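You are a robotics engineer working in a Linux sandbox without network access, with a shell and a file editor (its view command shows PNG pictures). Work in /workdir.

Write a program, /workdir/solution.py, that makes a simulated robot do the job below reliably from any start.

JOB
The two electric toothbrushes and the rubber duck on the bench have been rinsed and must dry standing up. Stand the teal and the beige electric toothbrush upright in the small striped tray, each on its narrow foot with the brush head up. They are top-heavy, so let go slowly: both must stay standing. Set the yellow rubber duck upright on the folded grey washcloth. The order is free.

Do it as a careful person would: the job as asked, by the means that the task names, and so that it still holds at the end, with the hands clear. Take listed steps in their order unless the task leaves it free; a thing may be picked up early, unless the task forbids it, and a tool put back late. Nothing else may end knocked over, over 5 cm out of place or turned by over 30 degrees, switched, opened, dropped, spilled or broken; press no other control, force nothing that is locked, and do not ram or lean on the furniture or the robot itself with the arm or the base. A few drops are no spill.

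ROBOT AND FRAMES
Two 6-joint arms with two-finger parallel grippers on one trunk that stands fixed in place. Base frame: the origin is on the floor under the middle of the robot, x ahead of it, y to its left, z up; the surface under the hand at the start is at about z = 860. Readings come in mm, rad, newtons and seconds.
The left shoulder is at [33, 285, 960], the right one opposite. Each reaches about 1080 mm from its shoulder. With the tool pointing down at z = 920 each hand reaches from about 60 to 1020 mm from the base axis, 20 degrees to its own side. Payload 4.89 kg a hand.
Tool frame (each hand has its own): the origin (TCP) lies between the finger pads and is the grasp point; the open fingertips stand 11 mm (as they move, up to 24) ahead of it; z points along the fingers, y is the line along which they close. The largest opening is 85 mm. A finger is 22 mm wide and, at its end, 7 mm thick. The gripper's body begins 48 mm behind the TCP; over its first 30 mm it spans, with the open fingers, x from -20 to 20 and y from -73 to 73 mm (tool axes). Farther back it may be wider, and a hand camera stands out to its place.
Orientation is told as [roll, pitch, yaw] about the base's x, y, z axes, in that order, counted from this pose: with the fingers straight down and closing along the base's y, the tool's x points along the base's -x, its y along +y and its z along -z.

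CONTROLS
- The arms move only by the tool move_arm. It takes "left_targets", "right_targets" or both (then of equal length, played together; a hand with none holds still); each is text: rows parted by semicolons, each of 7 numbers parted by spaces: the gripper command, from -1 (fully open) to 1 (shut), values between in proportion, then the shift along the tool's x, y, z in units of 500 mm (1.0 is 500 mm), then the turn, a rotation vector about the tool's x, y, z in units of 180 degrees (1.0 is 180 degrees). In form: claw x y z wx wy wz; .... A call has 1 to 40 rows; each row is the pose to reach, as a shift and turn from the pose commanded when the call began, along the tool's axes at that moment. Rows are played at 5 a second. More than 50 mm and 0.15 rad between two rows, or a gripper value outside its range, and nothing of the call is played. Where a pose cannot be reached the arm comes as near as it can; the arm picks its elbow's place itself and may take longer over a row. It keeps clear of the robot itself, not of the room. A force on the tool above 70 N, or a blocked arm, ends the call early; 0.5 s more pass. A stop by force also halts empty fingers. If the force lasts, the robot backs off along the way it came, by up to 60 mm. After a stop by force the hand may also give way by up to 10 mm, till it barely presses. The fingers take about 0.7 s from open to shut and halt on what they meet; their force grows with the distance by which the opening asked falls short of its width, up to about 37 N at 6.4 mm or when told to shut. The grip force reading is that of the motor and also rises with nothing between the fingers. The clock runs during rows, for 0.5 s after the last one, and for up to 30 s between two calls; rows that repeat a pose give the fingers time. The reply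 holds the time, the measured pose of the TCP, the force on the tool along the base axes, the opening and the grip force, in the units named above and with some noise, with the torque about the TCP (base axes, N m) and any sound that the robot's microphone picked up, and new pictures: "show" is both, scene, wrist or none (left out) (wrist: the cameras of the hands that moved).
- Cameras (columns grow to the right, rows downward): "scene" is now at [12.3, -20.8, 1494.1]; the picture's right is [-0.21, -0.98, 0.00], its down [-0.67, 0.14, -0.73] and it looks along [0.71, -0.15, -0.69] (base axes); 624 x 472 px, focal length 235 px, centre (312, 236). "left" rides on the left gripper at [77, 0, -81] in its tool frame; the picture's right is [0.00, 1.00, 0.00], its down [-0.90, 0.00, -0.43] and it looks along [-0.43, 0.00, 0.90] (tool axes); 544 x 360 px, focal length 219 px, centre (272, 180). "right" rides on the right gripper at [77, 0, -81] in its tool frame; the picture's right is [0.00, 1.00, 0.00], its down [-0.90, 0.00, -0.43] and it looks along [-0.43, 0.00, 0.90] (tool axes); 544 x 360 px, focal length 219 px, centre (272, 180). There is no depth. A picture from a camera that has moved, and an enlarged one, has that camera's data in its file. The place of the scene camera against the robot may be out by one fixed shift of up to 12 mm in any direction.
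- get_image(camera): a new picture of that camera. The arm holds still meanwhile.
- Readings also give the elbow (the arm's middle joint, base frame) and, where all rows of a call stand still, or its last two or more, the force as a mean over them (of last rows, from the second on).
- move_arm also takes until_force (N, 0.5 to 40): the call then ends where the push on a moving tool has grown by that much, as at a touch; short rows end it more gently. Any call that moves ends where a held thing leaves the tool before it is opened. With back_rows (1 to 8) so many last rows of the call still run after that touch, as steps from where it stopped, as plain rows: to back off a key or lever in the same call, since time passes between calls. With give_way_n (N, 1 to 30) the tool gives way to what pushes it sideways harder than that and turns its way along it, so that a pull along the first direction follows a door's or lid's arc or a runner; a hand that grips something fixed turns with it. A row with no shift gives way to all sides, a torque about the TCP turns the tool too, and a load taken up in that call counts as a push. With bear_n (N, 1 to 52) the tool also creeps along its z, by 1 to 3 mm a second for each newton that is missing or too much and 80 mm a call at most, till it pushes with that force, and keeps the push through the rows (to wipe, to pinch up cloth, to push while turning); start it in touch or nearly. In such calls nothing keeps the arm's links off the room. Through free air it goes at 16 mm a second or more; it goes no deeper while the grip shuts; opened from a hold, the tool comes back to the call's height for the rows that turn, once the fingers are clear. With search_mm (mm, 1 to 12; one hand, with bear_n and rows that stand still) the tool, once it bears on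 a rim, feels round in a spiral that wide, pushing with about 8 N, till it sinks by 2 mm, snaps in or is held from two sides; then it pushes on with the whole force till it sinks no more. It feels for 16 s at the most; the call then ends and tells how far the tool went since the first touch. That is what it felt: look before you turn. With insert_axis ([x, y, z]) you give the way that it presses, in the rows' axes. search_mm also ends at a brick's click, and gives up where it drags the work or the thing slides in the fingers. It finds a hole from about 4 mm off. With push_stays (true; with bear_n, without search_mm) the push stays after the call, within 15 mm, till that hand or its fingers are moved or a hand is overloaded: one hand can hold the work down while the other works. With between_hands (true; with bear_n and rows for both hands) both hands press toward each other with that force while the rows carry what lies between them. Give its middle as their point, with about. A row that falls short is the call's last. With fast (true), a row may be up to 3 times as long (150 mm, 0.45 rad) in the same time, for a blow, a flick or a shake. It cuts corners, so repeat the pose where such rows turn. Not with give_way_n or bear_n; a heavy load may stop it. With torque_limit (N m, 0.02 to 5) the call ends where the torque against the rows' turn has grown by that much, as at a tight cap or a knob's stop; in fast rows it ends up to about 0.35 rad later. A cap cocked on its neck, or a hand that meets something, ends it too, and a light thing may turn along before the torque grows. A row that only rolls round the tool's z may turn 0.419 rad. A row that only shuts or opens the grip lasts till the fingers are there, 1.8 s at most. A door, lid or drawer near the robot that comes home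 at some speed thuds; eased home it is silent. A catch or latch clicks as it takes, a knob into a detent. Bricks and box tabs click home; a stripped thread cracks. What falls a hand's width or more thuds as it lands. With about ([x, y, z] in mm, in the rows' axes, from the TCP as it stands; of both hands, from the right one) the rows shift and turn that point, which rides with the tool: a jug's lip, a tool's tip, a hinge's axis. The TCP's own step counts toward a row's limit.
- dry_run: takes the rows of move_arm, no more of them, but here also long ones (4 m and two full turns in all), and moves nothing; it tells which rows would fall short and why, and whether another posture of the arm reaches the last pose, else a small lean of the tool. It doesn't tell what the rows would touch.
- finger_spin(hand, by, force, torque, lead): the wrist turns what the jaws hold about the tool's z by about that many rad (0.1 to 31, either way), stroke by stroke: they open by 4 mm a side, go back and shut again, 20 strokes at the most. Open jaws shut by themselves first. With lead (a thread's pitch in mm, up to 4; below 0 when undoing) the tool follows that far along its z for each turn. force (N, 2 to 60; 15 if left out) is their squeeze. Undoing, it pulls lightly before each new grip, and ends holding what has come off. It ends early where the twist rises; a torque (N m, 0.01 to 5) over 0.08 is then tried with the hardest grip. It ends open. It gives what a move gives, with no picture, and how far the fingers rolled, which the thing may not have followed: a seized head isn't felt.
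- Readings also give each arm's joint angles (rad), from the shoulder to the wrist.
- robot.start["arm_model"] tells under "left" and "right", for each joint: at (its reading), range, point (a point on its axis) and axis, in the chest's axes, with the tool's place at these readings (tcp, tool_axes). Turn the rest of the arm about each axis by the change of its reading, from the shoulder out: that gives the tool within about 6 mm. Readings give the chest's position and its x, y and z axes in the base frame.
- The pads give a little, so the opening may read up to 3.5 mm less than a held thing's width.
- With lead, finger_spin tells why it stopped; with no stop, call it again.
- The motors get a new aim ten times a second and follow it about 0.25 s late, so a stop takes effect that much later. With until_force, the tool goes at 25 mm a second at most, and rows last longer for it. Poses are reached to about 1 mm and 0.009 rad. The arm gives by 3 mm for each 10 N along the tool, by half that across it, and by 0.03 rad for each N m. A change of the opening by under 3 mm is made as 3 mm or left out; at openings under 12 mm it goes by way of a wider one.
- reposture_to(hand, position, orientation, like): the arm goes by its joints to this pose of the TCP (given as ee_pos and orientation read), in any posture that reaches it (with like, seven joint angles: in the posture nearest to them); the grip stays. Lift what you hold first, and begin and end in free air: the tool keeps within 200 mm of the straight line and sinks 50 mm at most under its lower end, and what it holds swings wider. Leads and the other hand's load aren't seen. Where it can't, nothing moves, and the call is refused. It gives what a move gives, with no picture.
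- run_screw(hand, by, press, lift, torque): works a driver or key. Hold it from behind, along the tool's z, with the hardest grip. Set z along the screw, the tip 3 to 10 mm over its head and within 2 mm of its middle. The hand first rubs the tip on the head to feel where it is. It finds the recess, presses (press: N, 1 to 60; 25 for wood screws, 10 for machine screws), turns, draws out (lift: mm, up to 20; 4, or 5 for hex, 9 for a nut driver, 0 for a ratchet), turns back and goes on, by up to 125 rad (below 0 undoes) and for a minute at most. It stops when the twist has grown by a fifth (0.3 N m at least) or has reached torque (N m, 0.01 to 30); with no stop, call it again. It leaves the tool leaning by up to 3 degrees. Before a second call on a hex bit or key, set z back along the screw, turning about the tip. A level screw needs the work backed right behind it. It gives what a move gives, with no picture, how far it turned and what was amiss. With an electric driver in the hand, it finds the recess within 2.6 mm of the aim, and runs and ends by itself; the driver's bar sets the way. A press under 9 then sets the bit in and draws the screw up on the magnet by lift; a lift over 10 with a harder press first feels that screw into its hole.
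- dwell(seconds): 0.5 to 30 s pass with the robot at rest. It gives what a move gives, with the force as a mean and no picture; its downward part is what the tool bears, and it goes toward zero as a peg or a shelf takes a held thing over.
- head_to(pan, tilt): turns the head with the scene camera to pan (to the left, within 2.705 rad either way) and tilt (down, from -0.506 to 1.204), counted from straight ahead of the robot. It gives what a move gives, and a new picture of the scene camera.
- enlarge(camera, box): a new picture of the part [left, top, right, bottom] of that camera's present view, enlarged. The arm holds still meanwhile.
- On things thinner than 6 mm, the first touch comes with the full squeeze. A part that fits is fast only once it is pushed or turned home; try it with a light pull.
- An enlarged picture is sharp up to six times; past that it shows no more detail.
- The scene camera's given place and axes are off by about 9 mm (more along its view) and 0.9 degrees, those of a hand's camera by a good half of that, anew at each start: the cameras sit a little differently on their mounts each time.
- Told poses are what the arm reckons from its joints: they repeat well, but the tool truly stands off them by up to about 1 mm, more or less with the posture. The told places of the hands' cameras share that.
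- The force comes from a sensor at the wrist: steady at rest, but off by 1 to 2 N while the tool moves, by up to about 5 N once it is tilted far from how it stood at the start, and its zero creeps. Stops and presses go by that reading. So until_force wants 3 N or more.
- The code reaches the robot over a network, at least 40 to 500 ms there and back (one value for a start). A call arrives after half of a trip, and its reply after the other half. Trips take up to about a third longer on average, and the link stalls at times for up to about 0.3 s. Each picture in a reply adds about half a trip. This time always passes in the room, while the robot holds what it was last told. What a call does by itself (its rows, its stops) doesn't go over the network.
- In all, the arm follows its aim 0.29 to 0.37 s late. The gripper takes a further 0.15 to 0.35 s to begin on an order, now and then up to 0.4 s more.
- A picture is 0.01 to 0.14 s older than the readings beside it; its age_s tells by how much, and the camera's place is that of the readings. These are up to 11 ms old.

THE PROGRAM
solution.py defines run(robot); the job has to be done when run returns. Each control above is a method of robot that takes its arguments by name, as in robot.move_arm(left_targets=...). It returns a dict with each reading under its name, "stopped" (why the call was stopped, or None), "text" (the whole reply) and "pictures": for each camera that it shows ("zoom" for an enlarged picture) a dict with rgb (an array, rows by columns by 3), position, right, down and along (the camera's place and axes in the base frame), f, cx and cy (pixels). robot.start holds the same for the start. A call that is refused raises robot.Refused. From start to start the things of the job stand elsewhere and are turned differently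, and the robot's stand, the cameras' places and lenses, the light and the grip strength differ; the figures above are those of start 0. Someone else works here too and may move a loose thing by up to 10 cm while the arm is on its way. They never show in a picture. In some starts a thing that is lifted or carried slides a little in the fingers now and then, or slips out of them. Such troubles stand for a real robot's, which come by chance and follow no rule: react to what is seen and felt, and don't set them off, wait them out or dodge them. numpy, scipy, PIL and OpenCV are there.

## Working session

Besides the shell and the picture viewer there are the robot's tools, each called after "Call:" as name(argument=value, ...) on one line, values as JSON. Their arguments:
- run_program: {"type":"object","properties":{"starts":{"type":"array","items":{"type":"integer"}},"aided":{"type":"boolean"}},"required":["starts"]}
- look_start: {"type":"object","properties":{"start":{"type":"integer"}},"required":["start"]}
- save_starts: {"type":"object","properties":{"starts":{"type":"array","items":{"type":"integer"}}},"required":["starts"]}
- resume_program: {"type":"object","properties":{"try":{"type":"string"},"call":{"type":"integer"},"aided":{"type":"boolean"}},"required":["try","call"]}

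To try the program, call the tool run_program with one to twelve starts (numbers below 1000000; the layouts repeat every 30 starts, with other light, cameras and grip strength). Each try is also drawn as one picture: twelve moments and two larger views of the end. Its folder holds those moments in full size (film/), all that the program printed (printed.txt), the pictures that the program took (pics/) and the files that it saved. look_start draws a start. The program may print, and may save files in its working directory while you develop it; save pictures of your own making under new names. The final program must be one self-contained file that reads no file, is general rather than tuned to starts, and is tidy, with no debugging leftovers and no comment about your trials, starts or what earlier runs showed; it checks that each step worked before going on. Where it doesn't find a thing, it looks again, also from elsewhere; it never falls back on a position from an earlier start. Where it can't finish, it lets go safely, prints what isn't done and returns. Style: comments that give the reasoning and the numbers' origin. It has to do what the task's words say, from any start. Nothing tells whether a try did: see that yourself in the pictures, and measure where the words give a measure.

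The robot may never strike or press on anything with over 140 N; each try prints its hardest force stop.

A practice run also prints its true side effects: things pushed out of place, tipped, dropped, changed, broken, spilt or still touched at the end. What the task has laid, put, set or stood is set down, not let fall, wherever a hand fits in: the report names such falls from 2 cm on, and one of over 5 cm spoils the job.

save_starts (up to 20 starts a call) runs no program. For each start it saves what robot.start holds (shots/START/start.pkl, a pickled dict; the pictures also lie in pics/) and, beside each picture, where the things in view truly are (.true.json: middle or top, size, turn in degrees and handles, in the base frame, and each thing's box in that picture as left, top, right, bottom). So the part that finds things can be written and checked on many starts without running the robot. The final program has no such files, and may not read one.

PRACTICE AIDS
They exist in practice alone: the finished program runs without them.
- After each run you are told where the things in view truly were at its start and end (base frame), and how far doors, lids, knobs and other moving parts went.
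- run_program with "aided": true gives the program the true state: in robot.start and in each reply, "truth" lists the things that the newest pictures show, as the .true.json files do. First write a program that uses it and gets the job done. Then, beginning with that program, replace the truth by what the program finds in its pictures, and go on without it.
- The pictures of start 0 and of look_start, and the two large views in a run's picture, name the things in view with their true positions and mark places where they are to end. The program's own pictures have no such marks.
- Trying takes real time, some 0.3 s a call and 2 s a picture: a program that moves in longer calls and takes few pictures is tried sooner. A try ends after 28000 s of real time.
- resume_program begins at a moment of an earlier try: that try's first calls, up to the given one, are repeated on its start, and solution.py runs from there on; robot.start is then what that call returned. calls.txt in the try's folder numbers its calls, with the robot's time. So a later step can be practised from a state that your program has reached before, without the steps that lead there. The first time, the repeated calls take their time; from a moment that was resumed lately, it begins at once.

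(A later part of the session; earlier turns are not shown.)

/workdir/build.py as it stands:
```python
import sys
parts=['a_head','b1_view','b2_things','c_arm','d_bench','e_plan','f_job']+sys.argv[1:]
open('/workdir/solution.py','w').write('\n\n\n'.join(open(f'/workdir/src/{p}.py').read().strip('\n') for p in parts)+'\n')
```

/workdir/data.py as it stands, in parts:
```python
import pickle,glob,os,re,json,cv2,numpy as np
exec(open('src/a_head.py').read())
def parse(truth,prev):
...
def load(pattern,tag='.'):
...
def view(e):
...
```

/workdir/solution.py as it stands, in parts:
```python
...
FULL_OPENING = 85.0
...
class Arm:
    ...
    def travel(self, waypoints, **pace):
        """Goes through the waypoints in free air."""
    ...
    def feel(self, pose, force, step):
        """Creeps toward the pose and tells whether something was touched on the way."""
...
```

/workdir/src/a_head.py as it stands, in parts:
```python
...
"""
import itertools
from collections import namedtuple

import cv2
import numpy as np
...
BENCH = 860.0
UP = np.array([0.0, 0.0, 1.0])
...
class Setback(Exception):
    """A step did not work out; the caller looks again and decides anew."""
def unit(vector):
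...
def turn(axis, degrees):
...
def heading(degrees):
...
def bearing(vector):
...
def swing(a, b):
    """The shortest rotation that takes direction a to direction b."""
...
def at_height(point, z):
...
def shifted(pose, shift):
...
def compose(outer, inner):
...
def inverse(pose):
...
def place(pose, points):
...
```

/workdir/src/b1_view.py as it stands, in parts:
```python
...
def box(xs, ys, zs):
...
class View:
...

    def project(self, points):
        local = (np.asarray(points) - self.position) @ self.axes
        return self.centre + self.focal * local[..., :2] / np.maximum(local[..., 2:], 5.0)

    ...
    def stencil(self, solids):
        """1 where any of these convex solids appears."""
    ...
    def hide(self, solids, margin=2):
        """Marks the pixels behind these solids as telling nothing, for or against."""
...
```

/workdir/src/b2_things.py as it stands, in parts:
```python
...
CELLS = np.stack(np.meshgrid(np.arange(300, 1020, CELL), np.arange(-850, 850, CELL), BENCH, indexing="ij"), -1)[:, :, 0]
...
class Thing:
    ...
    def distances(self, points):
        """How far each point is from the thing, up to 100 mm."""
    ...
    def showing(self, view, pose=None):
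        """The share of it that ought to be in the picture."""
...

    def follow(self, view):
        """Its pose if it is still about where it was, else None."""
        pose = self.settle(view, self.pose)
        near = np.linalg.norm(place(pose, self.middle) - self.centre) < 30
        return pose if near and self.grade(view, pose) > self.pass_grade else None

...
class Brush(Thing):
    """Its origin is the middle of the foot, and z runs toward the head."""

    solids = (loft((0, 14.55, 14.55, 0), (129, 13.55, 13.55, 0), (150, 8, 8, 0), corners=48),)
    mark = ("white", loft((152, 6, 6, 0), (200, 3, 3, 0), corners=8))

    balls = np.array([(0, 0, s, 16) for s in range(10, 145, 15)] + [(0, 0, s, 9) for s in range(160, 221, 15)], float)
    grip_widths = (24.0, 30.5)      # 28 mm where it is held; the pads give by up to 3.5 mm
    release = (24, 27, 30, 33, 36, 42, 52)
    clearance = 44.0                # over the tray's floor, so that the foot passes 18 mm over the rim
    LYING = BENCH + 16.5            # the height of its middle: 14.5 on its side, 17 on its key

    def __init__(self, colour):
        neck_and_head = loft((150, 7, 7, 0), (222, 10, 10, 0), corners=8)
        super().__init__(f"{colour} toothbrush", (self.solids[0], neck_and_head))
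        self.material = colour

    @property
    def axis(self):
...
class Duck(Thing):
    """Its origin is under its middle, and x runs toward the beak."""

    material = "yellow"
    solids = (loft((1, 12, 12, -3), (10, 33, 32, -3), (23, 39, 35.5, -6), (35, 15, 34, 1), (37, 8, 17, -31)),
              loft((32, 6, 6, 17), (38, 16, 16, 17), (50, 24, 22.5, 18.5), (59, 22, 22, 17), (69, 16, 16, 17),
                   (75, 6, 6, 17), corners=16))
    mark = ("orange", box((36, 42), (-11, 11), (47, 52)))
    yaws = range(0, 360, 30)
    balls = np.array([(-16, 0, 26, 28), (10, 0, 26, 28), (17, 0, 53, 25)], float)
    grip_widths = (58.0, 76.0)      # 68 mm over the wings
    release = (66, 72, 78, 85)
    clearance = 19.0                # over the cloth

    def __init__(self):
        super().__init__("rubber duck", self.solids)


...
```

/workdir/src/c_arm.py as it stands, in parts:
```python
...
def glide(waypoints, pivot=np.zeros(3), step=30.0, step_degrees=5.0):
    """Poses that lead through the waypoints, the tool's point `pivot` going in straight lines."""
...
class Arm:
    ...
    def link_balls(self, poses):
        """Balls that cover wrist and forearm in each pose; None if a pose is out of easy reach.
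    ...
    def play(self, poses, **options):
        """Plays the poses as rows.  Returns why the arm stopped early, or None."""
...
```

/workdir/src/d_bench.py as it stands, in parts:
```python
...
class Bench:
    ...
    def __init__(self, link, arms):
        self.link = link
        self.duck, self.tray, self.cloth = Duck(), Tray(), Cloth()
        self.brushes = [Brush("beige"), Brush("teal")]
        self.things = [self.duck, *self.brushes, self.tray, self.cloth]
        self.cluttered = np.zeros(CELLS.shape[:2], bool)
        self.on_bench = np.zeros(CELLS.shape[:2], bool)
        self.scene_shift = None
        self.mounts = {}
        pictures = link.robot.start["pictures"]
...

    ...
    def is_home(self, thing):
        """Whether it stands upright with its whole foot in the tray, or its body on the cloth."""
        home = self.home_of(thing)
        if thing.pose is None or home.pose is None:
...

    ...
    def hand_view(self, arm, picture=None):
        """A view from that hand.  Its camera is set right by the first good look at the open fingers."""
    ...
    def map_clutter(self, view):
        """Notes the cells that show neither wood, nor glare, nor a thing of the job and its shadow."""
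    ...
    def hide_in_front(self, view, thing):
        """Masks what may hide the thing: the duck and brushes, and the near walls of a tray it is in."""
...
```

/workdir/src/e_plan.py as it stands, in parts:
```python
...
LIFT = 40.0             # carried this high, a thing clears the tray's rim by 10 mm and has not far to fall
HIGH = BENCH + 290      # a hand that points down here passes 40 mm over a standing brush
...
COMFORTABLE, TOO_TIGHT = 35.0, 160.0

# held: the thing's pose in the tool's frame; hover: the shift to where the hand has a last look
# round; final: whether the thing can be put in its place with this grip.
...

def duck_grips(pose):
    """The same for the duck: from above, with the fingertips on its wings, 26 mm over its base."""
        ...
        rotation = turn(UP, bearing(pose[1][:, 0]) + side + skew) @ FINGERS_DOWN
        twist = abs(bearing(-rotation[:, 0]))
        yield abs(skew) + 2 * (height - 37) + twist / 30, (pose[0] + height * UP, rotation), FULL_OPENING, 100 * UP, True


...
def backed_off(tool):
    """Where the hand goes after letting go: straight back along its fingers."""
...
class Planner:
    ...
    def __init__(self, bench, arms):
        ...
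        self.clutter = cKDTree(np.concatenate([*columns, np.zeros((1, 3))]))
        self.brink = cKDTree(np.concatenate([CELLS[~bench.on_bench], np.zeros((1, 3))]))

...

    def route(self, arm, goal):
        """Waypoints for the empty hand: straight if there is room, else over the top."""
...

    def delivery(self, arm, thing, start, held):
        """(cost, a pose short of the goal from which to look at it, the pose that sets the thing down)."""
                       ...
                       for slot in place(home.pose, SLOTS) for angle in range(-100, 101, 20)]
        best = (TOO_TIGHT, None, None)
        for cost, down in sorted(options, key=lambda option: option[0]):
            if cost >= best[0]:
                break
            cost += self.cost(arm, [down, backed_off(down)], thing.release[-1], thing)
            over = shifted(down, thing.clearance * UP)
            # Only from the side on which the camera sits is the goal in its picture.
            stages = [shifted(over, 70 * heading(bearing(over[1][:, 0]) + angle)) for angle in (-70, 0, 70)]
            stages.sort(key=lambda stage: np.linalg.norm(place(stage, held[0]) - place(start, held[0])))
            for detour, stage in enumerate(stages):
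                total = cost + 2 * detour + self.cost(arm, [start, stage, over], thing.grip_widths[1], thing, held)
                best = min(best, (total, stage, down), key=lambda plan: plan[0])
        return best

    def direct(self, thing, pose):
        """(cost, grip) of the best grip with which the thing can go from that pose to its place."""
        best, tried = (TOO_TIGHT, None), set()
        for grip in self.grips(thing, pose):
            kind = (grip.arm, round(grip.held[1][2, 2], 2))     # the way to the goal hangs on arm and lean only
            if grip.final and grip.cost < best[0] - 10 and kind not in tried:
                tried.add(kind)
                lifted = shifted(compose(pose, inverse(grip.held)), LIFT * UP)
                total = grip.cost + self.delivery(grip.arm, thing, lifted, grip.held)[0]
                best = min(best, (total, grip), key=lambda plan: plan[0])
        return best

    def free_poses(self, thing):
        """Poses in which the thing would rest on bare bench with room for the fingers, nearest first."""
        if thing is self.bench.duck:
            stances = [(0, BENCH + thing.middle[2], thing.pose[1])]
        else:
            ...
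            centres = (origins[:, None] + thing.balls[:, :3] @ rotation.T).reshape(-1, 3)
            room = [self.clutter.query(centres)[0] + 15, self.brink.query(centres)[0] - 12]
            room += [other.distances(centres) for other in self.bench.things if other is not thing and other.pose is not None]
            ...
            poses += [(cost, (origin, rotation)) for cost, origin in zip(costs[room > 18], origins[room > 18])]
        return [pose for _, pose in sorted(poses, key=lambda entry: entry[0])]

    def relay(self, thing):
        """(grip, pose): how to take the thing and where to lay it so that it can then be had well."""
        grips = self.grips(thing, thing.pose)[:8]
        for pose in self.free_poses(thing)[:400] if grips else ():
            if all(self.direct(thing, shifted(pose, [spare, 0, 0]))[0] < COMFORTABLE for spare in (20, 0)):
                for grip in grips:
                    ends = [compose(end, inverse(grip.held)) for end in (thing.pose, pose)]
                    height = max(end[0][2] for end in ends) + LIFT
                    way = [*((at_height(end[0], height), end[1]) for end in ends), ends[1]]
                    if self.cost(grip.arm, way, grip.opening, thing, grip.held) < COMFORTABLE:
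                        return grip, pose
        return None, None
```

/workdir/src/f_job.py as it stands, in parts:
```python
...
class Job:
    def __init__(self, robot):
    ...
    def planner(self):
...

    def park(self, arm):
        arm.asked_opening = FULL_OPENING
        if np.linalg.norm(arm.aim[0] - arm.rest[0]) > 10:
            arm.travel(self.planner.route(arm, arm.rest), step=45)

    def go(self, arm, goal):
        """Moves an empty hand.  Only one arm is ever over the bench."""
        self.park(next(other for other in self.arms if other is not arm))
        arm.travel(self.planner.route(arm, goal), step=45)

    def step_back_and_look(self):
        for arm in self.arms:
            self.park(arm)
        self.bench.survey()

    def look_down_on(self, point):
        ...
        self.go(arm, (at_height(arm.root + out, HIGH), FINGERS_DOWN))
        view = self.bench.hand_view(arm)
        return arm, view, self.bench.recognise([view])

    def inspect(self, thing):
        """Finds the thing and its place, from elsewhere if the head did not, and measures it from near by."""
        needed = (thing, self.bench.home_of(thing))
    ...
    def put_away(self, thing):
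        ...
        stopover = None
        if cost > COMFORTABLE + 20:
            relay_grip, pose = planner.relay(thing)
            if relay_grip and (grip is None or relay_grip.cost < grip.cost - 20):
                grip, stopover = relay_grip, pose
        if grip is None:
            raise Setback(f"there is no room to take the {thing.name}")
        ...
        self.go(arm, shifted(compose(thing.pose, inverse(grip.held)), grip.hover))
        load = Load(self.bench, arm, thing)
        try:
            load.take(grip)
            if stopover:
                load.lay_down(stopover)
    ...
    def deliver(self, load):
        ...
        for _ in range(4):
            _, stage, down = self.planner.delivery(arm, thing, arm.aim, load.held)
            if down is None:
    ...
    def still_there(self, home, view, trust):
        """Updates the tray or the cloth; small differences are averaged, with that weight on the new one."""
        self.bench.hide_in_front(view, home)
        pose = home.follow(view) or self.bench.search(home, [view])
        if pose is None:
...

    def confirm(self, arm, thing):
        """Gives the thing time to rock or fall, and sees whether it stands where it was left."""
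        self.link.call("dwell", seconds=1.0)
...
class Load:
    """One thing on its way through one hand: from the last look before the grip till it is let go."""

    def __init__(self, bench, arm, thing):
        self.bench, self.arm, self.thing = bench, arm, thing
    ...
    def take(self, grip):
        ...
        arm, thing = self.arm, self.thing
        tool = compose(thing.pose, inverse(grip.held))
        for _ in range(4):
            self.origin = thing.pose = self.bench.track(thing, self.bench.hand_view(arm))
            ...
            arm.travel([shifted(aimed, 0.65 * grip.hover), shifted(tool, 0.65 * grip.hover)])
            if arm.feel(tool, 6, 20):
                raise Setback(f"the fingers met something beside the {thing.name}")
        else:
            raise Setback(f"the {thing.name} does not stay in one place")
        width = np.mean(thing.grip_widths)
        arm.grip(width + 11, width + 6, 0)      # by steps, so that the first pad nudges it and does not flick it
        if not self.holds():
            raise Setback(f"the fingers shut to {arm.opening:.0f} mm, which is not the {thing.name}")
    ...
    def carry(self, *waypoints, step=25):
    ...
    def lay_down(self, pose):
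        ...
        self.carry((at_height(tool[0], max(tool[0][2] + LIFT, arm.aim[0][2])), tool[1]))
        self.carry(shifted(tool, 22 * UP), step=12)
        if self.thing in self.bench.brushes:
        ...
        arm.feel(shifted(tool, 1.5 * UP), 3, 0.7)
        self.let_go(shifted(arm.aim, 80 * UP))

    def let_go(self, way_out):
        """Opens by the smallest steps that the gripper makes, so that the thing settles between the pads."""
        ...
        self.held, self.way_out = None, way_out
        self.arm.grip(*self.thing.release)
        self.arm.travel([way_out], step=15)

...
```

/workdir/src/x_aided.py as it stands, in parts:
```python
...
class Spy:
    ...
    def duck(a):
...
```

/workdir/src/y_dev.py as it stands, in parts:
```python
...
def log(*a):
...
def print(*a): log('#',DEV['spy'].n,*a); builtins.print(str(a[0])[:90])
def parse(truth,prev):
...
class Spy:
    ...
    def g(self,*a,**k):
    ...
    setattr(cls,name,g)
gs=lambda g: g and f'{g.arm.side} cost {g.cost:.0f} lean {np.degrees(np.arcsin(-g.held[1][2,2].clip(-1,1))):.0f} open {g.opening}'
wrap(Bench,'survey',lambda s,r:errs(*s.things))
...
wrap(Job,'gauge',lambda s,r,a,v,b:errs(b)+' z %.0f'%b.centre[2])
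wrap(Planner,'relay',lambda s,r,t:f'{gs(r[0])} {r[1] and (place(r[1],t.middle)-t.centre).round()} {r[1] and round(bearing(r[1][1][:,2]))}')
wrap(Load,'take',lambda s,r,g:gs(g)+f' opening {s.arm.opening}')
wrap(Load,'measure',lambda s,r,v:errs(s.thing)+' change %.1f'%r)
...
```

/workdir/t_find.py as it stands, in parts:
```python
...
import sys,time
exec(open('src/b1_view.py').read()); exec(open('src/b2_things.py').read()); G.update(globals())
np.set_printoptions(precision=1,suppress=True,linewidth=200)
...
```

```bash
cd /workdir && cp -r src src_bak1 && python3 - <<'EOF'
def sub(path, old, new):
    s=open(path).read(); assert s.count(old)==1,(path,old[:50],s.count(old)); open(path,'w').write(s.replace(old,new))
def between(path, a, b, new):
    s=open(path).read(); assert s.count(a)==1,(path,a); i=s.index(a); j=s.index(b,i) if b else len(s); open(path,'w').write(s[:i]+new+s[j:])
p='src/b2_things.py'
sub(p,'''    def follow(self, view):
''','''    def gone(self, view):
        """Whether its place shows well, but hardly any of its colour."""
        return self.showing(view) > 0.25 and np.average(
            view.looks[self.material], weights=view.stencil([place(self.pose, self.solids[0])]) * view.visible + 1e-9) < 0.2

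    def follow(self, view):
''')
sub(p,'''    grip_widths = (24.0, 30.5)      # 28 mm where it is held; the pads give by up to 3.5 mm
''','')
sub(p,'''    LYING = BENCH + 16.5 ''','''    lookouts = (-80, -40, 0, 40, 80)    # held upright, it has the camera low behind it, looking ahead
    LYING = BENCH + 16.5 ''')
sub(p,'''    grip_widths = (58.0, 76.0)      # 68 mm over the wings
''','')
sub(p,'''    clearance = 19.0                # over the cloth
''','''    clearance = 19.0                # over the cloth
    lookouts = (105, 180, 255)      # in the hand it hides all but what is under and beside the camera
''')
p='src/e_plan.py'
between(p,'# held: the thing','def duck_grips','''# held: the thing's pose in the tool's frame; width: the thing's, between the pads; hover: the shift
# to where the hand has a last look round; final: whether the thing can be put in its place so.
Grip = namedtuple("Grip", "cost held width opening hover final arm", defaults=[None])

# Where a brush is held, as (cost, distance from the foot, width).  Best is 72 mm, as near the centre
# of weight as the power key at 100 mm allows.  The ends only serve to free a brush that has fallen.
MIDDLE_HOLDS = ((0, 72, 28), (14, 58, 28))
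END_HOLDS = ((20, 126, 27), (20, 36, 28), (25, 14, 29), (35, 168, 11))


def brush_grips(pose):
    """The ways to take a brush: its axis 12 mm ahead of the TCP, so that the fingertips stay off the bench.

    To stand it up, the hand leans toward the head by 30 to 40 degrees: with the brush upright it
    then points down by as much, which keeps its camera and wrist clear of the tray and the bench.
    """
    foot, axis = pose[0], pose[1][:, 2]
    standing = axis[2] > 0.7
    ways = [(40 - lean, hold, lean, 0, True) for lean in (40, 35, 30) for hold in MIDDLE_HOLDS]
    if not standing:
        ways += [(abs(lean) / 3, hold, lean, roll, False)
                 for lean in (0, -30, 30) for roll in (0, 180) for hold in MIDDLE_HOLDS + END_HOLDS]
    for toward in [heading(angle) for angle in range(-80, 81, 20)] if standing else [-UP]:
        toward = unit(toward - axis * (toward @ axis))
        across = np.cross(axis, toward)
        for (cost, (extra, along, width), lean, roll, final), spare in itertools.product(ways, (16, 8)):
            rotation = turn(across, lean) @ np.column_stack([-axis, across, toward]) @ turn(UP, roll)
            held = compose(inverse((foot + along * axis - 12 * rotation[:, 2], rotation)), pose)
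            hover = -90 * rotation[:, 2] if standing else 70 * UP
            yield Grip(cost + extra + 16 - spare, held, width, width + 2 * spare, hover, final)


''')
sub(p,'''        twist = abs(bearing(-rotation[:, 0]))
        yield abs(skew) + 2 * (height - 37) + twist / 30, (pose[0] + height * UP, rotation), FULL_OPENING, 100 * UP, True
''','''        cost = abs(skew) + 2 * (height - 37) + abs(bearing(-rotation[:, 0])) / 30
        yield Grip(cost, compose(inverse((pose[0] + height * UP, rotation)), pose), 68, FULL_OPENING, 100 * UP, True)
''')
between(p,'    def route(self','    def delivery','''    def route(self, arm, start, goal, opening):
        """(cost beyond that of its ends, waypoints) for the empty hand: straight, or else with one detour."""
        low, rotation = min(start, goal, key=lambda pose: pose[0][2])
        detours = [(low * [1, 1, 0] + offset, turned @ rotation)
                   for offset in box((0, -130, 130), (0, -130, 130), (min(low[2] + 70, HIGH), HIGH))
                   for turned in (np.eye(3), swing(rotation[:, 2], -UP))]
        detours.sort(key=lambda via: np.linalg.norm(via[0] - start[0]) + np.linalg.norm(via[0] - goal[0]))
        least = max(min(self.cost(arm, [end, end], opening), TOO_TIGHT) for end in (start, goal))
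        best = (np.inf, [goal])
        for waypoints in [[goal]] + [[via, goal] for via in detours]:
            best = min(best, (self.cost(arm, [start, *waypoints], opening) - least, waypoints), key=itemgetter(0))
            if best[0] < 1:
                break
        return best

    def approach_cost(self, grip, pose):
        hover = shifted(compose(pose, inverse(grip.held)), grip.hover)
        return grip.cost + self.route(grip.arm, grip.arm.aim, hover, grip.opening)[0]

    def grips(self, thing, pose, final):
        """The grips that can be had on the thing in that pose, best first."""
        grips = []
        for grip in (duck_grips if thing is self.bench.duck else brush_grips)(pose):
            tool = compose(pose, inverse(grip.held))
            for arm in self.arms if grip.final or not final else ():
                cost = self.cost(arm, [tool, shifted(tool, 1.1 * grip.hover)], grip.opening, thing)
                cost += grip.cost + np.linalg.norm(tool[0] - arm.root) / 50
                cost += 50 * sum(np.linalg.norm(tool[0] - snag) < 20 for snag in self.bench.snags)
                if cost < TOO_TIGHT:
                    grips.append(grip._replace(cost=cost, arm=arm))
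        return sorted(grips, key=itemgetter(0))

''')
between(p,'    def delivery','        home = self','''    def delivery(self, grip, thing, start):
        """(cost, a pose short of the goal from which to look at it, the pose that sets the thing down)."""
        arm, held = grip.arm, grip.held
''')
between(p,'        best = (TOO_TIGHT, None, None)','    def free_poses','''        best = (TOO_TIGHT, None, None)
        for cost, down in sorted(options, key=itemgetter(0)):
            if cost >= best[0]:
                break
            cost += self.cost(arm, [down, backed_off(down)], thing.release[-1], thing)
            over = shifted(down, thing.clearance * UP)
            stages = [shifted(over, 70 * heading(bearing(over[1][:, 0]) + angle)) for angle in thing.lookouts]
            bases = np.array([place(stage, held[0]) for stage in stages])
            ways = np.linalg.norm(bases - place(start, held[0]), axis=1)
            # What slips out near the edge of the bench may fall to the floor.
            extras = (ways - ways.min()) / 20 + (120 - self.brink.query(bases[:, :2])[0]).clip(0) / 8
            for extra, stage in sorted(zip(extras, stages), key=itemgetter(0)):
                if cost + extra < best[0]:
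                    total = cost + extra + self.cost(arm, [start, stage, over], grip.width, thing, held)
                    best = min(best, (total, stage, down), key=itemgetter(0))
        return best

    def direct(self, thing, pose, limit=TOO_TIGHT):
        """(cost, grip) of the best grip with which the thing can go from that pose to its place."""
        best, tried = (limit, None), set()
        for grip in self.grips(thing, pose, final=True):
            kind = (grip.arm, round(grip.held[1][2, 2], 2))     # the way to the goal hangs on arm and lean only
            if grip.cost < best[0] - 10 and kind not in tried:
                tried.add(kind)
                lifted = shifted(compose(pose, inverse(grip.held)), LIFT * UP)
                total = self.approach_cost(grip, pose) + self.delivery(grip, thing, lifted)[0]
                best = min(best, (total, grip), key=itemgetter(0))
        return best

''')
sub(p,'np.concatenate([CELLS[~bench.on_bench], np.zeros((1, 3))]))','np.concatenate([CELLS[~bench.on_bench], np.zeros((1, 3))])[:, :2])')
sub(p,'self.brink.query(centres)[0] - 12','self.brink.query(centres[:, :2])[0] - 12')
sub(p,'key=lambda entry: entry[0]','key=itemgetter(0)')
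between(p,'    def relay(self',None,'''    def relay(self, thing):
        """(cost, grip, pose): how to take the thing and where to lay it so that it can then be had well.

        The cost is that of the tighter of the two trips, and a fifth of the other's.
        """
        grips = [(self.approach_cost(grip, thing.pose), grip) for grip in self.grips(thing, thing.pose, False)[:12]]
        best = (TOO_TIGHT, None, None)
        for count, pose in enumerate(self.free_poses(thing)[:400] if grips else ()):
            if best[0] < COMFORTABLE + count / 3:       # the longer the search, the less choosy
                break
            first = (best[0], None)
            for cost, grip in grips:
                ends = [compose(end, inverse(grip.held)) for end in (thing.pose, pose)]
                height = max(end[0][2] for end in ends) + LIFT
                way = [*((at_height(end[0], height), end[1]) for end in ends), ends[1]]
                if cost < first[0]:
                    carrying = [self.cost(grip.arm, poses, grip.opening, thing, grip.held) for poses in (way, way[:1] * 2)]
                    first = min(first, (cost + carrying[0] - min(carrying[1], 3 * TOO_TIGHT), grip), key=itemgetter(0))
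            if first[1] and self.grips(thing, shifted(pose, [20, 0, 0]), True):     # with reach to spare
                second = self.direct(thing, pose, best[0])[0]
                best = min(best, (max(first[0], second) + min(first[0], second) / 5, first[1], pose), key=itemgetter(0))
        return best
''')
sub('src/a_head.py','from collections import namedtuple\n','from collections import namedtuple\nfrom operator import itemgetter\n')
sub('src/d_bench.py','''        self.scene_shift = None
''','''        self.snags = []             # grasp points on the way to which the fingers met something unseen
        self.scene_shift = None
''')
p='src/f_job.py'
between(p,'    def park(self','    def step_back','''    def park(self, arm):
        arm.asked_opening = FULL_OPENING
        if np.linalg.norm(arm.aim[0] - arm.rest[0]) > 10:
            arm.travel(self.planner.route(arm, arm.aim, arm.rest, FULL_OPENING)[1], step=45)

    def go(self, arm, goal):
        """Moves an empty hand.  Only one arm is ever over the bench."""
        self.park(next(other for other in self.arms if other is not arm))
        cost, waypoints = self.planner.route(arm, arm.aim, goal, arm.asked_opening)
        if cost > TOO_TIGHT:
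            raise Setback(f"the {arm.side} hand has no clear way")
        arm.travel(waypoints, step=45)

''')
sub(p,'''        if cost > COMFORTABLE + 20:
            relay_grip, pose = planner.relay(thing)
            if relay_grip and (grip is None or relay_grip.cost < grip.cost - 20):
                grip, stopover = relay_grip, pose
''','''        if grip is None or grip.cost > COMFORTABLE:
            relay_cost, relay_grip, pose = planner.relay(thing)
            if grip is None or relay_cost < cost - 20:
                grip, stopover = relay_grip, pose
''')
sub(p,'''        load = Load(self.bench, arm, thing)
        try:
            load.take(grip)
''','''        load = Load(self.bench, thing, grip)
        try:
            load.take()
''')
sub(p,'self.planner.delivery(arm, thing, arm.aim, load.held)','self.planner.delivery(load.grip._replace(held=load.held), thing, arm.aim)')
sub(p,'''        self.bench.hide_in_front(view, home)
        pose = home.follow''','''        self.check_placed(view)
        self.bench.hide_in_front(view, home)
        pose = home.follow''')
sub(p,'''    def confirm(self, arm, thing):
''','''    def check_placed(self, view):
        """Makes sure that what has been put in its place is still there, as far as this view shows it."""
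        for thing in self.checked:
            own_view = view.copy()
            self.bench.hide_in_front(own_view, thing)
            if thing.gone(own_view):
                thing.pose = None
                raise Setback(f"the {thing.name} no longer stands in its place")

    def confirm(self, arm, thing):
''')
sub(p,'''        view = self.bench.hand_view(arm)
        self.bench.hide_in_front(view, thing)
        pose = thing.follow(view)
''','''        view = self.bench.hand_view(arm)
        self.check_placed(view)
        self.bench.hide_in_front(view, thing)
        pose = thing.follow(view)
''')
between(p,'    def __init__(self, bench, arm, thing)','        tool = compose(thing.pose, inverse(grip.held))\n        for','''    def __init__(self, bench, thing, grip):
        self.bench, self.thing, self.grip, self.arm = bench, thing, grip, grip.arm
        self.held = None                # its pose in the tool's frame while it is held
        self.origin = thing.pose
        self.way_out = self.arm.aim

    def holds(self):
        """Whether the opening fits the thing: the pads give by up to 3.5 mm, and the duck's wings are rounded."""
        miss = abs(self.arm.opening + 1 - self.grip.width)
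        return self.arm.asked_opening == 0 and miss < max(3.5, self.grip.width / 8)

    def take(self):
        """Aims anew from the hover, goes down by feel, and shuts only if the thing lies between the fingers."""
        arm, thing, grip = self.arm, self.thing, self.grip
''')
sub(p,'''            if arm.feel(tool, 6, 20):
''','''            if arm.feel(tool, 6, 20):
                self.bench.snags.append(tool[0])
''')
sub(p,'''        width = np.mean(thing.grip_widths)
        arm.grip(width + 11, width + 6, 0)      # by steps, so that the first pad nudges it and does not flick it
''','''        arm.grip(grip.width + 10, grip.width + 5, 0)    # by steps, so that the first pad does not flick it
''')
between(p,'        self.carry(shifted(tool, 22 * UP), step=12)','        self.let_go(shifted(arm.aim, 80','''        if not arm.feel(shifted(tool, 12 * UP), 4, 4):
            arm.feel(shifted(tool, 1.5 * UP), 3, 0.8)
''')
sub(p,'''        self.arm.grip(*self.thing.release)
        self.arm.travel([way_out], step=15)''','''        self.arm.grip(*self.thing.release)
        self.arm.travel([way_out], step=15)''')
sub('src/b1_view.py','''    def project(self, points):
''','''    def copy(self):
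        twin = copy.copy(self)
        twin.visible = self.visible.copy()
        return twin

    def project(self, points):
''')
sub('src/a_head.py','import itertools\n','import copy\nimport itertools\n')
p='src/y_dev.py'
sub(p,"f'{gs(r[0])} {r[1] and (place(r[1],t.middle)-t.centre).round()} {r[1] and round(bearing(r[1][1][:,2]))}'","f'{r[0]:.0f} {gs(r[1])} {r[2] and (place(r[2],t.middle)-t.centre).round()} {r[2] and round(bearing(r[2][1][:,2]))}'")
sub(p,"lambda s,r,g:gs(g)+","lambda s,r:gs(s.grip)+")
sub(p,"open {g.opening}'","open {g.opening} s {inverse(g.held)[0][2]+12*g.held[1][2,2]:.0f}'")
EOF
cat > t_plan.py <<'EOF'
import pickle,sys,time,json
exec(open('solution.py').read().split('# ======================= DEV')[0])
import data
np.set_printoptions(precision=0,suppress=True)
class R: Refused=KeyError
def setup(n):
    r=R(); r.start=pickle.load(open(f'shots/{n}/start.pkl','rb')); job=Job(r); B=job.bench; W={}
    for c in('scene','left','right'): W.update(data.parse(json.load(open(f'shots/{n}/pics/000_{c}.true.json'))['things'],W))
    for k,t in zip(('duck','beige','teal','tray','cloth'),B.things):
        if k in W: t.pose=(W[k][0]-75*unit(np.array([1,0,.03])),swing(UP,[1,0,.03])) if k in('teal','beige') else (at_height(W[k][0],860),turn(UP,W[k][1]))
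    B.cluttered[:]=False; B.on_bench=CELLS[...,0]>W['teal'][0][0]-211+18
    for a in job.arms:
        v=B.hand_view(a,r.start['pictures'][a.side]); v.hide([place(t.pose,s) for t in B.things for s in t.bulk]); B.map_clutter(v); a.aim=a.rest
    return job
gs=lambda g:f'{g.arm.side[0]}{g.cost:.0f} L{np.degrees(np.arcsin(-g.held[1][2,2].clip(-1,1))):.0f} o{g.opening:.0f} s{inverse(g.held)[0][2]+12*g.held[1][2,2]:.0f}'
def solve(job,t):
    s=''
    for _ in range(3):
        p=job.planner; c,g=p.direct(t,t.pose)
        if g is None or g.cost>COMFORTABLE:
            rc,rg,pose=p.relay(t)
            if g is None and rg is None: return s+' FAIL'
            if g is None or rc<c-20: s+=f' relay{rc:.0f} {gs(rg)} {(place(pose,t.middle)-t.centre)[:2]} {bearing(pose[1][:,2]):.0f}'; t.pose=pose; continue
        d=p.delivery(g,t,shifted(compose(t.pose,inverse(g.held)),LIFT*UP)); t.pose=compose(d[2],g.held)
        return s+f' {c:.0f}={gs(g)}+{d[0]:.0f} h{bearing(d[2][1][:,1])-90:.0f} e{p.brink.query(place(d[1],g.held[0])[:2])[0]+18:.0f}'
    return s+' LOOP'
def one(n):
    job=setup(n); t0=time.time()
    return f'{n} '+' |'.join(solve(job,t) for t in job.bench.things[:3])+' %.0fs'%(time.time()-t0)
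if __name__=='__main__':
    from multiprocessing import Pool
    for s in Pool(4).imap(one,map(int,sys.argv[1:] or range(30))): print(s)
EOF
python3 build.py y_dev; nproc; OMP_NUM_THREADS=1 timeout 550 python3 t_plan.py
```

```text
2
0  14=r14 L90 o85 s25+0 h-21 e260 | relay38 l16 L0 o60 s72 [-60. -40.] 0 35=r25 L30 o60 s72+10 h40 e139 | 16=l13 L40 o60 s72+3 h-40 e119 1s
1  14=r14 L90 o85 s25+0 h-28 e138 | relay29 r16 L0 o60 s72 [-60.   0.] 0 26=r25 L30 o60 s72+1 h40 e147 | 14=l13 L40 o60 s72+1 h-40 e164 1s
2  15=r15 L90 o85 s25+0 h-83 e147 | relay32 r28 L0 o60 s72 [-80.  20.] 0 24=r20 L35 o60 s72+4 h40 e131 | 14=l13 L40 o60 s72+1 h-40 e169 1s
3  17=r15 L90 o85 s25+1 h84 e186 | 32=r25 L30 o60 s72+7 h40 e116 | 14=l12 L40 o60 s72+2 h-40 e162 0s
4  13=r13 L90 o85 s25+0 h-20 e206 | relay26 r15 L0 o60 s72 [-40. -20.] 0 23=r20 L35 o60 s72+3 h40 e128 | 26=l25 L40 o60 s72+1 h-40 e162 1s
5  17=r12 L90 o85 s25+5 h-48 e122 | relay30 r16 L0 o60 s72 [-60. -20.] 0 27=r20 L35 o60 s72+7 h40 e150 | 19=l13 L40 o60 s72+6 h-40 e94 1s
6  15=r15 L90 o85 s25+0 h82 e197 | relay28 r16 L0 o60 s72 [ -60. -140.] 0 24=r19 L35 o60 s72+5 h40 e122 | 32=l25 L30 o60 s72+7 h-40 e82 4s
7  14=r14 L90 o85 s25+0 h-52 e236 | relay36 l23 L0 o60 s72 [-20. -20.] 0 32=l25 L30 o60 s72+6 h-60 e193 | 13=l12 L40 o60 s72+1 h-40 e171 1s
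8  17=l16 L90 o85 s25+1 h-53 e133 | relay38 l17 L0 o60 s72 [-80. -20.] 30 35=l21 L35 o60 s72+14 h-60 e105 | 22=l19 L35 o60 s72+3 h-40 e136 4s
9  16=r16 L90 o85 s25+0 h0 e182 | relay35 l17 L0 o60 s72 [-80. -20.] 30 32=l21 L35 o60 s72+11 h-40 e134 | 24=l19 L35 o60 s72+4 h-60 e167 3s
10  16=r15 L90 o85 s25+1 h-88 e146 | relay31 l24 L0 o60 s72 [-60.  20.] 0 26=l25 L30 o60 s72+1 h-40 e146 | 14=l13 L40 o60 s72+0 h-40 e166 1s
11  15=r12 L90 o85 s25+2 h13 e118 | relay31 r16 L0 o60 s72 [-40. -40.] 0 28=r25 L30 o60 s72+3 h40 e131 | 19=l13 L40 o60 s72+5 h-40 e99 3s
12  14=r14 L90 o85 s25+0 h-17 e158 | 49=l43 L30 o60 s58+6 h-20 e127 | 13=l12 L40 o60 s72+0 h-40 e145 1s
13  14=r14 L90 o85 s25+0 h-16 e220 | 26=r25 L30 o60 s72+0 h40 e146 | 18=l12 L40 o60 s72+5 h-60 e153 0s
14  15=r15 L90 o85 s25+0 h-57 e252 | relay37 l16 L0 o60 s72 [-40.  40.] 0 34=l25 L30 o60 s72+9 h-60 e112 | 21=l18 L40 o60 s72+2 h-40 e123 1s
15  15=r15 L90 o85 s25+0 h43 e179 | relay47 r24 L0 o60 s72 [-120. -120.] 0 41=r30 L40 o44 s72+11 h40 e152 | 15=l13 L40 o60 s72+1 h-40 e129 5s
16  12=r12 L90 o85 s25+0 h-22 e190 | 23=r20 L35 o60 s72+3 h40 e189 | 13=l13 L40 o60 s72+0 h-40 e150 0s
17  12=r10 L90 o85 s25+3 h2 e118 | 34=r25 L30 o60 s72+9 h40 e168 | 17=l12 L40 o60 s72+5 h-40 e102 0s
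18  18=r13 L90 o85 s25+5 h-7 e125 | relay35 r28 L0 o60 s72 [-80.  20.] 0 29=r20 L35 o60 s72+10 h40 e101 | 19=l13 L40 o60 s72+5 h-60 e130 1s
19  15=r15 L90 o85 s25+0 h-67 e160 | relay34 r16 L0 o60 s72 [-60.   0.] 0 31=r25 L30 o60 s72+6 h40 e130 | 38=l28 L40 o60 s72+9 h-60 e97 1s
20  13=r12 L90 o85 s25+1 h-32 e126 | relay35 r15 L0 o60 s72 [-40.   0.] 0 31=r25 L30 o60 s72+7 h40 e100 | 15=l14 L40 o60 s72+1 h-40 e132 1s
21  15=r15 L90 o85 s25+0 h-10 e154 | relay26 r17 L0 o60 s72 [ -80. -100.] 0 20=r20 L35 o60 s72+1 h40 e195 | 20=l19 L35 o60 s72+0 h-40 e177 4s
22  16=r16 L90 o85 s25+0 h75 e197 | relay31 r17 L0 o60 s72 [-100.  -20.] 0 27=r25 L30 o60 s72+2 h40 e139 | 20=l19 L35 o60 s72+0 h-40 e152 2s
23  13=r13 L90 o85 s25+0 h-41 e237 | 27=r27 L30 o60 s72+0 h40 e192 | 13=l12 L40 o60 s72+0 h-40 e187 0s
24  16=r15 L90 o85 s25+1 h71 e173 | relay31 r15 L0 o60 s72 [-40.   0.] 0 28=r25 L30 o60 s72+3 h40 e136 | 18=l17 L40 o60 s72+0 h-40 e176 1s
25  20=r16 L90 o85 s25+4 h31 e105 | relay38 l17 L0 o60 s72 [-100.   20.] 0 34=l25 L30 o60 s72+9 h-60 e116 | 23=l19 L35 o60 s72+4 h-40 e107 2s
26  14=r14 L90 o85 s25+0 h12 e195 | relay41 r16 L0 o60 s72 [-60.   0.] 0 38=r25 L30 o60 s72+13 h40 e95 | 20=l15 L40 o60 s72+5 h-60 e134 1s
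27  15=r15 L90 o85 s25+0 h-32 e192 | relay43 r26 L0 o60 s72 [-120. -100.] 0 28=r24 L40 o60 s72+4 h40 e116 | 17=l13 L40 o60 s72+4 h-40 e108 2s
28  16=r14 L90 o85 s25+3 h40 e124 | relay36 l16 L0 o60 s72 [-60.   0.] 0 33=l25 L30 o60 s72+8 h-40 e173 | 14=l13 L40 o60 s72+0 h-40 e137 1s
29  15=r15 L90 o85 s25+0 h-51 e148 | relay36 l25 L0 o60 s72 [-60.  20.] 0 31=l25 L30 o60 s72+6 h-40 e172 | 14=l13 L40 o60 s72+0 h-40 e152 0s
```

```bash
cd /workdir && cat > t_fallen.py <<'EOF'
from t_plan import *
def case(i):
    rng=np.random.default_rng(i); job=setup(i%30); B=job.bench
    solve(job,B.duck); solve(job,B.brushes[0]); t=B.brushes[1]
    while True:
        if i%3:
            f=rng.uniform([-46,-33],[46,33]); a=rng.uniform(0,360); h=heading(a)
            d=min((62*np.sign(h[0])-f[0])/h[0],(49*np.sign(h[1])-f[1])/h[1])
            if d<35: continue
            sl=np.arctan(25.5/d) if d>75 else -np.arctan(38/(222-d))
            ax=h*np.cos(sl)+UP*np.sin(sl); foot=at_height(f,44)+h*d-ax*d/np.cos(sl); kind='rim%.0f'%np.degrees(sl)
        else:
            k=rng.integers(4); n=heading(90*k); ax=heading(90*k+rng.choice((-90,90))); foot=n*((64,51)[k%2]+15)+ax*(rng.uniform(-60,60)-75)+15*UP; kind='wall'
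        t.pose=compose(B.tray.pose,(foot,swing(UP,ax)))
        if B.brushes[0].distances(place(t.pose,t.points)).min()>2: break
    gap=B.brushes[0].distances(place(t.pose,t.points)).min(); t0=time.time()
    return f'{i} {kind} b{bearing(t.axis):.0f} gap{gap:.0f}'+solve(job,t)+' %.0fs'%(time.time()-t0)
from multiprocessing import Pool
for s in Pool(2).imap(case,map(int,sys.argv[1:] or range(36))): print(s,flush=True)
EOF
OMP_NUM_THREADS=1 timeout 570 python3 t_fallen.py
```

```text
0 wall b-1 gap20 relay39 r33 L-0 o60 s72 [ 40. -60.] -0 29=r14 L40 o60 s72+15 h40 e119 1s
1 rim-14 b73 gap17 32=l21 L40 o60 s72+11 h-40 e164 0s
2 rim-12 b25 gap19 27=l17 L40 o60 s72+11 h-40 e169 0s
3 wall b-156 gap20 relay44 r41 L-0 o61 s14 [80.  0.] -90 16=l15 L40 o60 s72+1 h-40 e162 1s
4 rim-14 b87 gap31 21=l19 L40 o60 s72+2 h-40 e162 0s
5 rim-14 b-176 gap29 23=l17 L40 o60 s72+6 h-40 e94 0s
6 wall b90 gap19 relay63 r58 L-30 o61 s14 [60. 40.] 90 23=l16 L40 o60 s72+7 h-40 e82 3s
7 rim19 b42 gap17 35=l23 L40 o60 s72+12 h-40 e171 0s
8 rim-14 b-66 gap9 relay38 l34 L0 o59 s126 [120.  60.] -66 19=l15 L40 o60 s72+4 h-40 e136 2s
9 wall b-165 gap59 relay28 l21 L0 o60 s72 [100. 140.] -90 19=l14 L40 o60 s72+4 h-60 e167 1s
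10 rim-14 b74 gap17 26=l19 L40 o60 s72+7 h-40 e125 0s
11 rim-13 b-122 gap46 28=l13 L40 o60 s72+15 h-40 e21 0s
12 wall b34 gap84 relay35 l32 L-0 o59 s126 [-20.  40.] 34 13=l11 L40 o60 s72+2 h-40 e145 0s
13 rim19 b-0 gap52 24=l19 L40 o60 s72+5 h-60 e153 0s
14 rim-12 b110 gap12 48=l11 L40 o60 s72+37 h-40 e123 0s
15 wall b3 gap19 relay55 r45 L0 o59 s126 [ -40. -160.] 3 36=r29 L40 o60 s72+7 h40 e82 1s
16 rim-14 b-107 gap18 40=l29 L40 o60 s72+11 h-40 e109 0s
17 rim19 b18 gap36 44=l31 L40 o44 s72+12 h-40 e102 0s
18 wall b19 gap57 relay24 l20 L-0 o60 s72 [40. 60.] 19 20=l12 L40 o60 s72+7 h-60 e130 0s
19 rim-12 b-148 gap35 35=l20 L40 o60 s72+15 h-60 e56 0s
20 rim-14 b106 gap43 23=l21 L40 o60 s72+2 h-40 e132 0s
21 wall b134 gap57 44=l42 L30 o60 s72+1 h-40 e224 0s
22 rim-13 b-16 gap8 relay109 l106 L0 o60 s58 [-20. 160.] -0 15=l14 L40 o60 s72+1 h-40 e152 1s
23 rim-14 b-170 gap35 15=l14 L40 o60 s72+1 h-40 e187 0s
24 wall b29 gap57 45=l41 L40 o60 s72+4 h-40 e134 1s
25 rim16 b-177 gap12 relay44 l40 L30 o59 s126 [140. 100.] 90 18=l13 L40 o60 s72+4 h-40 e107 1s
26 rim-14 b32 gap15 42=l22 L40 o60 s72+20 h-60 e176 0s
27 wall b155 gap85 relay29 l21 L-0 o60 s72 [80. 40.] 155 25=l14 L40 o60 s72+11 h-20 e85 0s
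28 rim-14 b2 gap43 27=l26 L35 o60 s72+1 h-40 e137 0s
29 rim17 b-99 gap9 relay56 l51 L30 o59 s126 [ -20. -140.] -90 24=l14 L40 o60 s72+11 h-40 e64 1s
30 wall b-91 gap20 relay54 l51 L-0 o61 s14 [40. 60.] -60 17=l15 L40 o60 s72+3 h-40 e119 28s
31 rim-14 b-58 gap11 67=r26 L40 o60 s72+41 h-20 e141 0s
32 rim-12 b31 gap53 16=l14 L40 o60 s72+2 h-40 e169 0s
33 wall b-156 gap20 relay58 r54 L-0 o60 s36 [120.   0.] -90 16=l15 L40 o60 s72+1 h-40 e162 3s
34 rim15 b103 gap18 59=l48 L40 o44 s72+10 h-40 e162 1s
35 rim17 b143 gap9 116=l29 L40 o60 s72+87 h-20 e71 1s
```

```bash
cd /workdir
cat > src/z_ends.py <<'EOF'
def prelude(job,spy):
    import json,glob
    x=job.bench.duck.pose[0]; i=int(abs(spy.start['left_ee_pos'][0]*10))
    mode=MODES.get(i,0); log('mode',i,mode)
    along=(168,14,126,168)[mode]; axis,ang=((0,65),(1,70),(1,-70),(0,-50))[mode]
    og=brush_grips
    def bg(pose):
        for g in og(pose):
            if g.final or abs(inverse(g.held)[0][2]+12*g.held[1][2,2]-along)<1: yield g
    globals()['brush_grips']=bg
    od=Job.deliver; done=[]
    def deliver(self,load):
        if load.thing is job.bench.duck and not done:
            done.append(1); arm=load.arm; R=arm.aim[1]@turn(np.eye(3)[axis],ang)
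            if arm.link_balls([(arm.aim[0],R)]) is None: log('unreachable'); 
            arm.play(glide([arm.aim,(arm.aim[0]+15*UP,R)])); arm.grip(85,85,85,85); arm.play(glide([arm.aim,backed_off(arm.aim)])); spy.dwell(seconds=3); spy.get_image(camera='scene')
            log('DROP duck',axis,ang,spy.W['duck']); raise Setback('staged')
        od(self,load)
    Job.deliver=deliver
EOF
python3 - <<'EOF'
import pickle
m={int(abs(pickle.load(open(f'/workdir/shots/{n}/start.pkl','rb'))['left_ee_pos'][0]*10)):k for k,n in enumerate((19,20,22,24))}
open('/workdir/src/z_ends.py','a').write(f'MODES={m}\n')
EOF
python3 build.py y_dev z_ends
```

```text
(no output)
```

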